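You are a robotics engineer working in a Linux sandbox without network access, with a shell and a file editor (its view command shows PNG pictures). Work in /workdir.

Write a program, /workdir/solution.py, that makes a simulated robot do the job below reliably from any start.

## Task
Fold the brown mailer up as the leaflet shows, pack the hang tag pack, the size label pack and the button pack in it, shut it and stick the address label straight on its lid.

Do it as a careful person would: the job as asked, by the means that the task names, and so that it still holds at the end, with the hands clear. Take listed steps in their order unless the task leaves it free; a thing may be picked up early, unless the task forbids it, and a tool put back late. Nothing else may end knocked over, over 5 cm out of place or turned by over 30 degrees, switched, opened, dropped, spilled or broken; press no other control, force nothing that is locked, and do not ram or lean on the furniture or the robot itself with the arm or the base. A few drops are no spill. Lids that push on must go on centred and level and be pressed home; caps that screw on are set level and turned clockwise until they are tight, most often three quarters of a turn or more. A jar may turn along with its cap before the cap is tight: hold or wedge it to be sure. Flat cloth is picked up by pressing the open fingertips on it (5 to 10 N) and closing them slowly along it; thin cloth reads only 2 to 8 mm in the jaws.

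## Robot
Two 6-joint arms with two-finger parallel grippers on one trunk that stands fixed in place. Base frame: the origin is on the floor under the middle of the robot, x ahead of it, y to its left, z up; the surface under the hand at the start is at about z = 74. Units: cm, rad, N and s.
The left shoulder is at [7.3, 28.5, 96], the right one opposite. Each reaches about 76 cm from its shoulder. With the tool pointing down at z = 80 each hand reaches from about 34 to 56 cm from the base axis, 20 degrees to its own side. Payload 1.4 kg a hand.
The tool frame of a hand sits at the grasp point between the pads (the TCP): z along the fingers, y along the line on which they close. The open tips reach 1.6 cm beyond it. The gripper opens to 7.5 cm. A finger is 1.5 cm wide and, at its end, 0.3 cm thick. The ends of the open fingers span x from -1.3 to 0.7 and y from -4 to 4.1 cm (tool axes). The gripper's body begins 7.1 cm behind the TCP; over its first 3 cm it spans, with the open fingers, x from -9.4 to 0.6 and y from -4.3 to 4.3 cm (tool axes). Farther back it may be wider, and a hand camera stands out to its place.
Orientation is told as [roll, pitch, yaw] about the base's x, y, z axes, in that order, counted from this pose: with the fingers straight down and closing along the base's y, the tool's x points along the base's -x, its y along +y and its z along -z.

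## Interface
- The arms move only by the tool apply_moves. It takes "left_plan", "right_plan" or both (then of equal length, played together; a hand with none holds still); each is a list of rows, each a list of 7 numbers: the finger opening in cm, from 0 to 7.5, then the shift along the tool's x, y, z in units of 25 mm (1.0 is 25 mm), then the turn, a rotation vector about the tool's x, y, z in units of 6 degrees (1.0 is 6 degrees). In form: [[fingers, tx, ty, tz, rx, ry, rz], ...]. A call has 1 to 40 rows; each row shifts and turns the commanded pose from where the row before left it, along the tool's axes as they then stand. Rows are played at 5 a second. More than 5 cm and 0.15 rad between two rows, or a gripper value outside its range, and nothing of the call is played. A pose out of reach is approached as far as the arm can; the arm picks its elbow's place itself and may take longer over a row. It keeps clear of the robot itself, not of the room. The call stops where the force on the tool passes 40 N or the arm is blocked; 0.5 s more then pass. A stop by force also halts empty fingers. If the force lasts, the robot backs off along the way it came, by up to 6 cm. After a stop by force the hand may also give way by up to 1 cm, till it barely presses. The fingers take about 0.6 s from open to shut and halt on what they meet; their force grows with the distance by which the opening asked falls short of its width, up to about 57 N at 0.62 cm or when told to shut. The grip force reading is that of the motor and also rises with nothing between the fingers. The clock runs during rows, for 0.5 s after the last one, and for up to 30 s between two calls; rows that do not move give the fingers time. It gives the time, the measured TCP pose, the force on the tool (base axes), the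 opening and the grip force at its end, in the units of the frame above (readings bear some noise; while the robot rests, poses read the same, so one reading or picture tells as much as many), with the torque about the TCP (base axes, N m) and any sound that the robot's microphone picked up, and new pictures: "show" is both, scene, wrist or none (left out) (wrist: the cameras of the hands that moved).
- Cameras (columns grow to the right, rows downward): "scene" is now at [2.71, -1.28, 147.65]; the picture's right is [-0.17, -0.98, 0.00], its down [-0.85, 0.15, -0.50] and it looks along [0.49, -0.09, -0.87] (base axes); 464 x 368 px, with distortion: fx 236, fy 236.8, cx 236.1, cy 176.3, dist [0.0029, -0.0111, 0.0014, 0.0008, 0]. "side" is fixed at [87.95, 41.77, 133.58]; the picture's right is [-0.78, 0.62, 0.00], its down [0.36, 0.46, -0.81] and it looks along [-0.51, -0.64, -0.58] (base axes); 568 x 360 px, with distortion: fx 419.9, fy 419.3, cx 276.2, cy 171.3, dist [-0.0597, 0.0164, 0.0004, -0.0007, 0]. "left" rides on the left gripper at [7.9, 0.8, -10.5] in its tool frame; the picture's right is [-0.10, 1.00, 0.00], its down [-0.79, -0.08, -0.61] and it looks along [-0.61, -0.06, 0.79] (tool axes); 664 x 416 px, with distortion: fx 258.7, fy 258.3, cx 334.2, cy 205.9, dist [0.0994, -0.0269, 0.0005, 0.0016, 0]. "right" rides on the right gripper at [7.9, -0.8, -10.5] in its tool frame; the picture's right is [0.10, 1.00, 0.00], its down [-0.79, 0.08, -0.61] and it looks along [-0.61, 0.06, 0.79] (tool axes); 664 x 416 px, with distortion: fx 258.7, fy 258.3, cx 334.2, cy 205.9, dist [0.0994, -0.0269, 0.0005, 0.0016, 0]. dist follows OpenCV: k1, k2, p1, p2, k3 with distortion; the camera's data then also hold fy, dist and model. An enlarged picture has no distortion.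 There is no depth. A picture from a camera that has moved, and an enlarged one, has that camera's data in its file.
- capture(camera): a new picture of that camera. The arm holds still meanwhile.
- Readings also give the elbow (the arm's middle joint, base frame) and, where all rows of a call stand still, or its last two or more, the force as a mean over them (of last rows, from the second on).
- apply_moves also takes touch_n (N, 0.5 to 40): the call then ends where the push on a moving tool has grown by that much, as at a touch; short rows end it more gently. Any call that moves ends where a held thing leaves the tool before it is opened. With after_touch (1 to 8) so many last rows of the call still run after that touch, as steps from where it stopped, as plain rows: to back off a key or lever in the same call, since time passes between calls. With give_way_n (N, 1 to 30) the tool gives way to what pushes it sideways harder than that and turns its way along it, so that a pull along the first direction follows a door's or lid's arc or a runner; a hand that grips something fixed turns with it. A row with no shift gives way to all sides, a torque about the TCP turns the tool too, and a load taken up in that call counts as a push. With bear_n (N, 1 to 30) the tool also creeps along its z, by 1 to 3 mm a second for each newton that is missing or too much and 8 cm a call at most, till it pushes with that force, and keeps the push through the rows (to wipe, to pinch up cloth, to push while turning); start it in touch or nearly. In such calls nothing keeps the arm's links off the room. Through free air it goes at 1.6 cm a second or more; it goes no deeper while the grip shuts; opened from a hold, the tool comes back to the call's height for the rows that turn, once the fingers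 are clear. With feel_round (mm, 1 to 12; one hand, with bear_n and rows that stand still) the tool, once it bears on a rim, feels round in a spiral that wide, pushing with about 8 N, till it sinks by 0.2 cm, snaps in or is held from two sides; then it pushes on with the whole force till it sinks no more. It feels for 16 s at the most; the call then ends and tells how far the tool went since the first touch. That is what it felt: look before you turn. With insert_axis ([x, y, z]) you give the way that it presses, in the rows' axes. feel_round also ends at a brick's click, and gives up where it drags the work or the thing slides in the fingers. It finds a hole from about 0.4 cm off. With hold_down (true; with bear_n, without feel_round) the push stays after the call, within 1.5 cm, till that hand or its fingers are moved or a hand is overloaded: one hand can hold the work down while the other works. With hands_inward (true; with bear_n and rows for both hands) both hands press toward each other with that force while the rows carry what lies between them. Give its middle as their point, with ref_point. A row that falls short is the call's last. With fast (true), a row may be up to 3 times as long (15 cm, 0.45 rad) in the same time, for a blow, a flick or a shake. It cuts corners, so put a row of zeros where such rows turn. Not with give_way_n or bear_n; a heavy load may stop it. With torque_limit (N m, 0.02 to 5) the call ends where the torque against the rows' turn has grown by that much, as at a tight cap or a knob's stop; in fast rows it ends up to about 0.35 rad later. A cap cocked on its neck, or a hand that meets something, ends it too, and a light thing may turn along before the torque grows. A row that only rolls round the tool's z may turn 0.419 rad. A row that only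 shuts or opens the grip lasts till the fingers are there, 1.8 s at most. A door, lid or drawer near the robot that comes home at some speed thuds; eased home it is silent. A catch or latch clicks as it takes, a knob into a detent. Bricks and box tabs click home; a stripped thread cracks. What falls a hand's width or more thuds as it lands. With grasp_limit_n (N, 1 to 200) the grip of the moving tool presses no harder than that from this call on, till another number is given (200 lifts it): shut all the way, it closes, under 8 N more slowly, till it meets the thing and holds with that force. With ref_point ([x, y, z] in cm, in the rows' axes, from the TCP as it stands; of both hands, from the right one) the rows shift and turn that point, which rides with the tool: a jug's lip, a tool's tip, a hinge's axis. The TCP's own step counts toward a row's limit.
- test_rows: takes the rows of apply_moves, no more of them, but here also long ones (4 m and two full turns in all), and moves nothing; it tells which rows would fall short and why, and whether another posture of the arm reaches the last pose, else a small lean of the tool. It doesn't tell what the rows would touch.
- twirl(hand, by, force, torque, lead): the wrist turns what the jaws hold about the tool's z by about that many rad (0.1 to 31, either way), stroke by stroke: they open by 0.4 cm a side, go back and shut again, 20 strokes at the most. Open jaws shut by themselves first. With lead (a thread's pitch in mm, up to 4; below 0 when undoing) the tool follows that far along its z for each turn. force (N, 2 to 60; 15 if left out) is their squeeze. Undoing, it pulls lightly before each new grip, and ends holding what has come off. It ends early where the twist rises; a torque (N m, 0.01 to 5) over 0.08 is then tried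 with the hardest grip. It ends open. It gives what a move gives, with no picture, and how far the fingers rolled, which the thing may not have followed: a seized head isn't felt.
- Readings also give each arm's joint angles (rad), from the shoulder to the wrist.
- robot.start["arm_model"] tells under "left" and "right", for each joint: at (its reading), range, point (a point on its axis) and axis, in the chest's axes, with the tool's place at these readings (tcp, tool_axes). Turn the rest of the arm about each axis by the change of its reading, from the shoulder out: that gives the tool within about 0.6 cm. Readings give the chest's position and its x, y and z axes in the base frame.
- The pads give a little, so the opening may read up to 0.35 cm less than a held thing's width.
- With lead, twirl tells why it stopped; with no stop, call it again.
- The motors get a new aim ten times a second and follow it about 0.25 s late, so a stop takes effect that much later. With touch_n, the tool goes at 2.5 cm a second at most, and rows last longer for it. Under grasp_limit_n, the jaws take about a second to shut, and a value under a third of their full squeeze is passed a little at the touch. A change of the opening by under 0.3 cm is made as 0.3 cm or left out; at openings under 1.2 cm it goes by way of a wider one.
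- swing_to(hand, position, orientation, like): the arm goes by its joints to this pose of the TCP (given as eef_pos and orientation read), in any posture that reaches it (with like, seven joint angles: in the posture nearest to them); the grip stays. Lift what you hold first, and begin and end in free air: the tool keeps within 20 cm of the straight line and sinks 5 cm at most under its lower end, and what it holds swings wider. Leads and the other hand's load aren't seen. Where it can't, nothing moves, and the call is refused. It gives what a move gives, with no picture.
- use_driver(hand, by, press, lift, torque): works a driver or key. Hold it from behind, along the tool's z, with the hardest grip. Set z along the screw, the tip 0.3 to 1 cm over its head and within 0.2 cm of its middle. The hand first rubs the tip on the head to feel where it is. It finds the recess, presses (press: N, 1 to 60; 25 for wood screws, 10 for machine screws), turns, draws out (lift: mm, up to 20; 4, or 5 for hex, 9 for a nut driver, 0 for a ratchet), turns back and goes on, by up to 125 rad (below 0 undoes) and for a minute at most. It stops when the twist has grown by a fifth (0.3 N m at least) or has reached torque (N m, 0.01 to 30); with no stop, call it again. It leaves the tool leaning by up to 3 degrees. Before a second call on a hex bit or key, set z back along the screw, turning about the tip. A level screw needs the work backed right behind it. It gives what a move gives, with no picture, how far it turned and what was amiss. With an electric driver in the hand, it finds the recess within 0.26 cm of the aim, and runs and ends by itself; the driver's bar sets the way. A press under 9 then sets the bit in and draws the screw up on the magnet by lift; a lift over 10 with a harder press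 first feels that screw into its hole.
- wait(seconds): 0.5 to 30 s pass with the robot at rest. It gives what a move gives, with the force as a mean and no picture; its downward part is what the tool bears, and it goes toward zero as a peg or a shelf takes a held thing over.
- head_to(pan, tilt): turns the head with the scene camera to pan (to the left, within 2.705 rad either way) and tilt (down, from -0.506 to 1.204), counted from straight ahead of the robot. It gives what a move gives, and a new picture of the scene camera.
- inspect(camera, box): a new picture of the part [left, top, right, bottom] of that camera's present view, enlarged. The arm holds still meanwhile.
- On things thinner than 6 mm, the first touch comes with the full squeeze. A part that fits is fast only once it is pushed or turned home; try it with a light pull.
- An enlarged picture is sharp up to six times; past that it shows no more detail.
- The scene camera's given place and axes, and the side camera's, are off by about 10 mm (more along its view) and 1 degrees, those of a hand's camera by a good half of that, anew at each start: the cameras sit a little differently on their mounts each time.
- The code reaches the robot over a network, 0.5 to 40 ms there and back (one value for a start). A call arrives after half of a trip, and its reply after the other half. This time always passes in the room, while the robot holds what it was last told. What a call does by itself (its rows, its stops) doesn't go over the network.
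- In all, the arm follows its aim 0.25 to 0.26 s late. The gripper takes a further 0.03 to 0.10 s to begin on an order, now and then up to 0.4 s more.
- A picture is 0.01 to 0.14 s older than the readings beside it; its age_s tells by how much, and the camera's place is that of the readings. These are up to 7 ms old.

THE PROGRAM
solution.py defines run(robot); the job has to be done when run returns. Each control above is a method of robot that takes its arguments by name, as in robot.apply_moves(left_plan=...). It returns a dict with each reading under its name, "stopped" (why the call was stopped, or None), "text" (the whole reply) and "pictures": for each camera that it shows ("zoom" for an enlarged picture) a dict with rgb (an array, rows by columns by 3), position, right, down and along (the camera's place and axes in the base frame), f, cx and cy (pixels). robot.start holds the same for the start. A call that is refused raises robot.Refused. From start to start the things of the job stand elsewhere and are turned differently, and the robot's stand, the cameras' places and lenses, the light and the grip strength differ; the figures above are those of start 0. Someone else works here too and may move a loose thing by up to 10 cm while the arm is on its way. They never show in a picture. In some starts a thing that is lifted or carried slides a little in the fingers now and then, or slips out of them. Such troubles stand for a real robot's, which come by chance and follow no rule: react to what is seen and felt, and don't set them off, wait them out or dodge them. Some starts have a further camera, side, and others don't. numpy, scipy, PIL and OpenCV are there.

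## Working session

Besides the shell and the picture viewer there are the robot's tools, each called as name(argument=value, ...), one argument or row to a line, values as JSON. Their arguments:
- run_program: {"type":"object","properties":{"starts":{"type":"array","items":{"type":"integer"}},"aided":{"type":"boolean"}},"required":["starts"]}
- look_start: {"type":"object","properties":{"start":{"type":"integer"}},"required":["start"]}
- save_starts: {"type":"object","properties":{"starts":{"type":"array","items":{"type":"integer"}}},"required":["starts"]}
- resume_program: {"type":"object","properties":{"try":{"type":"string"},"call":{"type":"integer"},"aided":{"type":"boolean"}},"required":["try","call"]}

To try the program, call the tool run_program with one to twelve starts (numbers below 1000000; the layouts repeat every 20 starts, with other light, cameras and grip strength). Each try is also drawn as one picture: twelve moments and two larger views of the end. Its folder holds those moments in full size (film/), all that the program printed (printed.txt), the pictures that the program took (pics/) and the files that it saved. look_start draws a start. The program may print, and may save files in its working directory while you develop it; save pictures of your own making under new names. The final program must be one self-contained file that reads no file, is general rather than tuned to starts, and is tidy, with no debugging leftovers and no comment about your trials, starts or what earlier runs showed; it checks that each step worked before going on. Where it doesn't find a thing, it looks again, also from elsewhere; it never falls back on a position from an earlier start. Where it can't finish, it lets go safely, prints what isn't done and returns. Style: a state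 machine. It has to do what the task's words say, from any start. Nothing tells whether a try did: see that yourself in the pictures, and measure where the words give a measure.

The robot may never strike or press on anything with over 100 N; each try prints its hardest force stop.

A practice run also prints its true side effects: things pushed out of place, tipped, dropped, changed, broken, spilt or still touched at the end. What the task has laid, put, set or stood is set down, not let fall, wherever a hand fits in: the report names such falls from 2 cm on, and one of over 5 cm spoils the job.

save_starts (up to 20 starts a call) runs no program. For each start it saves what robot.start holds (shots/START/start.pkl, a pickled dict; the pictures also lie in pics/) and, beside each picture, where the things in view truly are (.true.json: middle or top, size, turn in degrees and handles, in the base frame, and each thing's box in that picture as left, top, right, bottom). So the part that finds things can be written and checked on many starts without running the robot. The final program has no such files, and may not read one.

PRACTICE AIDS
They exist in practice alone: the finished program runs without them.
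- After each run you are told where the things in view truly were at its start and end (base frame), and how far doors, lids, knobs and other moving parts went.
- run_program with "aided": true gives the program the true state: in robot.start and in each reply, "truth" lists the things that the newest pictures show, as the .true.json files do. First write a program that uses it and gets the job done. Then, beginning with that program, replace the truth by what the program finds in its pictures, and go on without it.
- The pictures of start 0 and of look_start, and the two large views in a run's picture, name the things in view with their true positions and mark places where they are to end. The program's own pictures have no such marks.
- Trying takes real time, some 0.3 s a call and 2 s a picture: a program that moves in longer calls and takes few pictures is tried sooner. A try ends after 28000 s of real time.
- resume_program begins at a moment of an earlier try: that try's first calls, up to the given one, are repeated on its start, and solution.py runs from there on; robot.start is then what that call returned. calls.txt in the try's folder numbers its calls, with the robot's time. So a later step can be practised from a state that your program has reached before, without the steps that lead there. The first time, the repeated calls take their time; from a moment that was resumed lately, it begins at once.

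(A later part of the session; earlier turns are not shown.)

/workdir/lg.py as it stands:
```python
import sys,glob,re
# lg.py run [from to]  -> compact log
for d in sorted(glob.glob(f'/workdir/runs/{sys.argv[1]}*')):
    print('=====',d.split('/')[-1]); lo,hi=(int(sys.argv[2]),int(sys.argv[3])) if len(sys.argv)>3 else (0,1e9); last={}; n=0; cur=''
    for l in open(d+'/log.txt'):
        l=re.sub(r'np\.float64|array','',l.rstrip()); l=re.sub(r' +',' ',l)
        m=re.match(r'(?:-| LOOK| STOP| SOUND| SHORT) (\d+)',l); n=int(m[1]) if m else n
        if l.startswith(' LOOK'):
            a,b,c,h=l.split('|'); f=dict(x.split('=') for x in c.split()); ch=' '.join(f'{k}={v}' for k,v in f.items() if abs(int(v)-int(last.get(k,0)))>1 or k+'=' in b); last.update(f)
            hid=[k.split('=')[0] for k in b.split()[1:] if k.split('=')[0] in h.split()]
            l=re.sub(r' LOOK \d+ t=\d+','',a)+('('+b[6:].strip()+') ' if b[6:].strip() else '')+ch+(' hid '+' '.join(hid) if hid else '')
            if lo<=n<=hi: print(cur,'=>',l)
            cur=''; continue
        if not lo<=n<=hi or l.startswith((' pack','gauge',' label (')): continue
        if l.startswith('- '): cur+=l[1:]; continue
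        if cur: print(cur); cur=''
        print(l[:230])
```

```bash
cd /workdir && wc -l p*.py dev.py aid.py off.py dry.py lg.py
```

```text
   357 p1_core.py
   259 p2_see.py
   243 p3_bench.py
   405 p4_fold.py
   475 p5_job.py
     1 poses.py
    55 dev.py
    80 aid.py
    20 off.py
    76 dry.py
    17 lg.py
  1988 total
```

```bash
cd /workdir && cat p1_core.py
```

```text
"""Fold a roll-end mailer, put three packs in it, shut it and stick the address label on its lid.

Lengths are in cm and angles in degrees, except for joint angles and rotation vectors (rad).
The mailer's own frame has its origin on the table under the middle of the base, u towards the
back wall, v to the left and z up.
"""
import re
from collections import Counter
from enum import Enum
from itertools import product
from typing import NamedTuple

import cv2
import numpy as np
from scipy.spatial import cKDTree
from scipy.spatial.transform import Rotation

TABLE = 74.0
PLATFORM_FRONT, PLATFORM_TOP = 15.5, 86.3        # the robot's own shoulder platform
SIDE = {"left": 1, "right": -1}
OTHER = {"left": "right", "right": "left"}
TIP = np.array([0.0, 0.0, 1.6])          # middle of the fingers' ends, in the tool frame
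CORNER = np.array([0.6, 0.0, 1.6])       # their corner on the camera's side, where the fingers are straight
PALM = np.array([0.65, 0.0, -6.2])
UP = np.array([0.0, 0.0, 1.0])
FREE = np.zeros(3)


class Trouble(Exception):
    """A step did not work."""


# ---------------------------------------------------------------- geometry

def vec(*x):
    return np.array(x, float)


def unit(v):
    return np.asarray(v, float) / np.linalg.norm(v)


def rot(w):
    return cv2.Rodrigues(np.asarray(w, float))[0]


def rotvec(R):
    return Rotation.from_matrix(R).as_rotvec()


def cos_sin(deg):
    return np.cos(np.radians(deg)), np.sin(np.radians(deg))


def wrap(deg, period=360.0):
    return (deg + period / 2) % period - period / 2


def yawed(deg):
    return rot(vec(0, 0, np.radians(deg)))


def ahead(deg):
    """Leans a downward tool so that its tip leads towards +x."""
    return rot(vec(0, -np.radians(deg), 0))


def leftward(deg):
    """Leans a downward tool so that its tip leads towards +y."""
    return rot(vec(np.radians(deg), 0, 0))


def down(camera):
    """The tool pointing down, with its camera side facing this compass direction."""
    return yawed(camera) @ np.diag([1.0, -1.0, -1.0])


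def tool(h, forward, inward, camera):
    """A tool attitude told for the left hand and mirrored for the right one; inward leans the tip towards the other hand."""
    return ahead(forward) @ leftward(-SIDE[h] * inward) @ down(SIDE[h] * camera)


def block(centre, yaw, size, spacing=np.inf):
    """The corners of an upright block, or a grid of points that fills it."""
    grid = np.meshgrid(*[np.linspace(-s / 2, s / 2, int(s / spacing) + 2) for s in size])
    return centre + np.stack(grid, -1).reshape(-1, 3) @ yawed(yaw).T


def slopes(f, x, step):
    """A function's value and its derivatives, by central differences."""
    return f(x), np.stack([(f(x + d) - f(x - d)) / (2 * d.sum()) for d in np.diag(step)], 1)


def robust_fit(linearised, start, spread, scales, noise=0.4):
    """Gauss-Newton with a shrinking outlier scale and a Gaussian prior round the start."""
    x = np.array(start, float)
    prior = np.diag(1 / np.asarray(spread, float) ** 2)
    for scale in scales:
        e, J = linearised(x)
        w = 1 / (1 + (e / scale) ** 2) ** 2 / max(noise, 2 * scale) ** 2
        x -= np.linalg.solve(J.T @ (J * w[:, None]) + prior, J.T @ (w * e) + prior @ (x - start))
    return x


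def through_pose(residual, pose_of, x):
    """Linearises a residual that depends on x only by way of a camera pose."""
    p, R = pose_of(x)
    e, by_pose = slopes(lambda d: residual(p + d[:3], rot(d[3:]) @ R), np.zeros(6), [0.06] * 3 + [0.002] * 3)
    moved = [pose_of(x + d) for d in np.eye(len(x)) * 1e-4]
    return e, by_pose @ np.array([np.r_[p1 - p, (R1 @ R.T)[[2, 0, 1], [1, 2, 0]]] for p1, R1 in moved]).T / 1e-4


# ---------------------------------------------------------------- arms

class Arm:
    """One arm's kinematics, with the errors between its motors' readings and its true pose.

    errors: six joint offsets, sag of elbow and wrist, scale of two wrist joints, a shift and a tilt
    of the whole arm, and the shift and turn of the hand camera on its mount.
    """
    JOINTS = [0, 1, 3, 4, 5, 6]
    STIFFNESS = vec(7000, 7500, 7500, 1400, 1100, 1100)      # N cm / rad
    SPREAD = np.r_[np.radians([1.5, 1.0, 1.0, 3.5, 3.5, 3.5, 0.12, 0.25, 0.5, 0.4]), [3.0] * 3, np.radians([1.0] * 2),
                   [0.5] * 3, np.radians([1.2] * 3)]
    USUAL = np.r_[np.radians([0, 0, 0, 0, 0, 0, 0.45, -0.25]), np.zeros(13)]
    # Spheres (x, y, z, radius) that cover a finger, tip first, and the rest of the hand.
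    FINGER = np.array([(0, 0.1, 1.1, 0.55), (-0.7, 0.3, -0.4, 1.1), (-0.3, 0.8, -2.5, 1.0), (-2.8, 0.8, -2.5, 1.1),
                       (-0.5, 1.4, -5.3, 1.4), (-4.2, 1.4, -5.2, 1.5), (-8, 1.4, -6.4, 1.5)])
    HAND = np.array([(-1, 3, -8, 1.8), (-1, -3, -8, 1.8), (-7.6, 3, -8, 1.8), (-7.6, -3, -8, 1.8), (-4.4, 0, -9.5, 3.1),
                     (-4.4, 0, -13, 3.1), (-4.4, 0, -16.6, 3.6), (-8.3, 0, -10, 1.5), (8.6, 0, -11.6, 2.1), (4, 0, -11.8, 0.8)])

    def __init__(self, model, chest):
        self.zero = vec(*model["at"])[self.JOINTS]
        self.limits = np.array(model["range"], float)[self.JOINTS]
        self.points = np.array(model["point"], float)[self.JOINTS] + chest
        self.axes = np.array([unit(model["axis"][j]) for j in self.JOINTS])
        self.tcp = vec(*model["tcp"]) + chest
        self.tool = Rotation.from_matrix(np.array(model["tool_axes"]).T).as_matrix()
        self.errors = np.zeros(len(self.SPREAD))

    def chain(self, q):
        """Tool place and axes, and each joint's point and axis, for an arm without errors."""
        R, t, points, axes = np.eye(3), np.zeros(3), [], []
        for point, axis, angle in zip(self.points, self.axes, q - self.zero):
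            points.append(R @ point + t)
            axes.append(R @ axis)
            R = R @ rot(axis * angle)
            t = points[-1] - R @ point
        return R @ self.tcp + t, R @ self.tool, np.array(points), np.array(axes)

    def bend(self, q, errors):
        """What the true joint angles have over the motors' ones."""
        p, R, points, axes = self.chain(q)
        masses = np.array([(points[2] + points[3]) / 2, points[3], points[4], p + R @ vec(-4, 0, -11)])
        load = [np.cross(masses[j - 2:] - points[j], -UP) @ axes[j] @ vec(0.1, 0.04, 0.04, 0.08)[j - 2:] for j in (2, 3)]
        wrist = errors[7] * load[1] + errors[8] * (q[3] - 0.6)
        return errors[:6] + vec(0, 0, errors[6] * load[0], wrist, errors[9] * (q[4] - 1.57), 0)

    def true_chain(self, q, errors):
        p, R, points, axes = self.chain(q + self.bend(q, errors) if errors.any() else q)
        tilt = rot(np.r_[errors[13:15], 0])
        shift = errors[10:13] + self.points[0] - tilt @ self.points[0]
        return tilt @ p + shift, tilt @ R, points @ tilt.T + shift, axes @ tilt.T

    def true_pose(self, q, errors=None):
        return self.true_chain(q, self.errors if errors is None else errors)[:2]

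    def spheres(self, q, g, tips=True, errors=None):
        """Centres and radii of spheres that cover the hand and the forearm."""
        p, R, points, axes = self.true_chain(q, self.errors if errors is None else errors)
        finger = self.FINGER[0 if tips else 3:] + (0, g / 2, 0, 0)
        hand = np.vstack([self.HAND, finger, finger * (1, -1, 1, 1)])
        motor = p + R @ self.HAND[6, :3] - 6.5 * axes[4]
        forearm = np.linspace(points[3], points[2], 5)
        return np.vstack([p + hand[:, :3] @ R.T, motor, forearm]), np.r_[hand[:, 3], 3.6, 4.6, [3.8] * 4]

    def platform_room(self, q):
        """How far the robot reckons an aim to be from its own platform; it holds back one that comes within a centimetre."""
        centres, radii = self.spheres(q, 7.5, errors=0 * self.errors)
        return (np.maximum(centres[:, 0] - PLATFORM_FRONT, centres[:, 2] - PLATFORM_TOP) - radii).min()

    def give_per_newton(self, q, part=TIP):
        """How far each joint's aim has to lead for a force at a part of the tool."""
        p, R, points, axes = self.chain(q)
        return np.cross(axes, p + R @ part - points) / self.STIFFNESS[:, None]

    def give(self, q, part, push):
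        """The lead for a push, kept short of what the robot takes for a blocked arm."""
        give = self.give_per_newton(q, part) @ push
        (p0, R0), (p1, R1) = self.chain(q)[:2], self.chain(q + give)[:2]
        return give / max(1, np.linalg.norm(p1 - p0) / 9, np.linalg.norm(rotvec(R1 @ R0.T)) / 0.27)

    def solve(self, p, R, seed, errors=None):
        """Motor angles that put the true tool at a pose, and by how far they miss it (cm)."""
        best = None
        for q in (seed, vec(*seed[:3], 0.5, 1.57, 1.2), vec(*seed[:3], 0.5, 1.57, -1.2)):
            for _ in range(40):
                here, turned, points, axes = self.true_chain(q, self.errors if errors is None else errors)
                miss = np.r_[p - here, 20 * rotvec(R @ turned.T)]
                if np.linalg.norm(miss) < 0.005:
                    return q, 0.0
                J = np.r_[np.cross(axes, here - points).T, 20 * axes.T]
                dq = np.linalg.solve(J.T @ J + np.eye(6), J.T @ miss)
                q = np.clip(q + dq / max(1, np.abs(dq).max() / 0.4), *self.limits.T)
            if best is None or np.linalg.norm(miss) < best[1] - 0.1:
                best = q, np.linalg.norm(miss)
        return best


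class Stop(NamedTuple):
    """A true tool pose with the fingers' opening and the force (N) that a part of it is to exert there. None keeps either."""
    p: np.ndarray
    R: np.ndarray
    g: float = None
    push: np.ndarray = FREE
    part: np.ndarray = TIP


class Hands:
    """Moves both tools through stops. The joints are springs: aim = where a hand should be + give, which makes its push."""

    def __init__(self, robot):
        self.robot, self.last = robot, robot.start
        self.arm = {h: Arm(robot.start["arm_model"][h], vec(*robot.start["chest position"])) for h in SIDE}
        self.opening = {h: min(7.5, self.last[h + "_grip_width"]) for h in SIDE}
        self.want, self.give, self.sent, self.clicks = {}, {}, {}, 0
        for h in SIDE:
            self.resync(h)

    def resync(self, h):
        self.want[h], self.give[h], self.sent[h] = self.joints(h), np.zeros(6), self.reading(h)

    def settle(self, h):
        """Counts on from where the hand has got to, under the strain that it now has."""
        q = self.joints(h)
        self.want[h], self.give[h] = q, self.want[h] + self.give[h] - q

    def joints(self, h):
        """The motors' angles, taken from the pose reading, which has less noise than theirs."""
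        arm, read = self.arm[h], vec(*self.last[h + "_joint angles"])[Arm.JOINTS]
        q, miss = arm.solve(*self.reading(h), read, 0 * arm.errors)
        return q if miss < 0.05 else read

    def reading(self, h):
        turn = Rotation.from_euler("xyz", self.last[h + "_orientation"]).as_matrix()
        return vec(*self.last[h + "_eef_pos"]), turn @ down(180)

    def pose(self, h):
        return self.arm[h].true_pose(self.joints(h))

    def goal(self, h):
        return self.arm[h].true_pose(self.want[h])

    def width(self, h):
        return self.last[h + "_grip_width"]

    def force(self, h):
        """The force that the tip exerts, by how far the joints give."""
        q = self.joints(h)
        return np.linalg.lstsq(self.arm[h].give_per_newton(q), self.want[h] + self.give[h] - q, rcond=None)[0]

    def reaches(self, h, stop, margin=0.05):
        arm = self.arm[h]
        q, miss = arm.solve(stop.p, stop.R, self.want[h])
        return (miss < 0.05 and np.abs(arm.limits - q[:, None]).min() > margin
                and arm.platform_room(q + arm.give(q, stop.part, stop.push)) > 1.1)

    def solve(self, h, p, R, seed):
        q, miss = self.arm[h].solve(p, R, seed)
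        if miss > 1.0:
            raise Trouble(f"the {h} hand does not reach {np.round(p, 1)}")
        return q

    def move(self, step=2.0, turn=7.0, show="none", options=None, **ways):
        """Straight lines from stop to stop; both hands' lists are played side by side."""
        ways = {h: way if isinstance(way, list) else [way] for h, way in ways.items()}
        tracks = {h: [(self.want[h], self.give[h], self.opening[h])] for h in ways}
        for stops in zip(*ways.values()):
            legs, count = {}, 1
            for h, (p, R, g, push, part) in zip(ways, stops):
                q, give, opening = tracks[h][-1]
                p0, R0 = self.arm[h].true_pose(q)
                more = 0 * give if push is None else self.arm[h].give(self.arm[h].solve(p, R, q)[0], part, push) - give
                legs[h] = p0, R0, p - p0, rotvec(R0.T @ R), give, more, opening if g is None else g
                need = max(np.linalg.norm(p - p0) / step, np.degrees(np.linalg.norm(legs[h][3])) / turn, abs(more).max() / 0.03)
                count = max(count, int(np.ceil(need - 0.05)))
            for h, (p0, R0, shift, swing, give, more, g) in legs.items():
                for k in np.arange(1, count + 1) / count:
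                    tracks[h].append((self.solve(h, p0 + k * shift, R0 @ rot(k * swing), tracks[h][-1][0]), give + k * more, g))
        return self.play(tracks, show, options)

    def swing(self, h, route, g):
        """Goes through free air by the joints, from one set of motor angles to the next."""
        self.play({h: [(self.want[h], self.give[h], g)] + [(q, np.zeros(6), g) for q in route]})
        self.anchor(h)

    def anchor(self, h):
        """Tells the robot a free hand's aim in absolute terms, since it shifts the aim of a hand that was held back."""
        p, R = self.arm[h].chain(self.want[h])[:2]
        try:
            self.last = self.robot.swing_to(hand=h, position=p.tolist(), like=np.insert(self.want[h], 2, 0).tolist(),
                                            orientation=Rotation.from_matrix(R @ down(180).T).as_euler("xyz").tolist())
        except self.robot.Refused:
            return
        self.sent[h] = p, R
        if self.last["stopped"]:
            self.resync(h)

    def play(self, tracks, show="none", options=None):
        """Has lists of (motor angles, give, opening) played. Card slipping past a finger ends a call; then it goes on."""
        while True:
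            aims = {h: (self.want[h], self.give[h], self.opening[h]) for h in SIDE}
            rows, legs = self.rows(tracks)
            for i in range(0, len(legs), 40):
                plans = {h + "_plan": rows[h][i:i + 40] for h in rows}
                self.last = self.robot.apply_moves(show=show if i + 40 >= len(legs) else "none", **plans, **(options or {}))
                self.clicks += self.last["text"].count("click")
                if self.last["stopped"]:
                    break
            else:
                return self.last
            for h in SIDE:
                self.resync(h)
            if "left the tool" not in self.last["stopped"]:
                raise Trouble(self.last["stopped"])
            reached = legs[i + int(re.search(r"row (\d+)", self.last["stopped"])[1]) - 1]
            left = legs[-1] + 1 - reached
            tracks = {h: [(self.want[h], self.give[h], 0)] + (tracks[h][reached:] if h in tracks else [aims[h]] * left) for h in SIDE}

    def rows(self, tracks):
        """The rows for each hand, and for each row the point of the tracks that it heads for."""
        rows, owners = {h: [] for h in tracks}, []
        for i in range(1, len(next(iter(tracks.values())))):
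            count = 1
            while True:
                legs = {h: self.leg(h, track[i - 1], track[i], count) for h, track in tracks.items()}
                if all(np.linalg.norm(row[1:4]) < 1.7 and np.linalg.norm(row[4:]) < 1.4 for leg, _ in legs.values() for row in leg):
                    break
                count += 1
            owners += [i] * count
            for h, (leg, end) in legs.items():
                rows[h] += leg
                self.sent[h], (self.want[h], self.give[h], self.opening[h]) = end, tracks[h][i]
        return rows, owners

    def leg(self, h, start, end, count):
        rows, (p0, R0) = [], self.sent[h]
        q0, q1 = start[0] + start[1], end[0] + end[1]
        for k in np.arange(1, count + 1) / count:
            p, R = self.arm[h].chain(q0 + k * (q1 - q0))[:2]
            rows.append(np.r_[end[2], R0.T @ (p - p0) / 2.5, np.degrees(rotvec(R0.T @ R)) / 6].tolist())
            p0, R0 = p, R
        return rows, (p0, R0)

    def rest(self, h, g=None, rows=2, show="none", options=None):
        """Stands still, to work the fingers or to let the arm settle."""
        return self.play({h: [(self.want[h], self.give[h], self.opening[h] if g is None else g)] * (rows + 1)}, show, options)
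```

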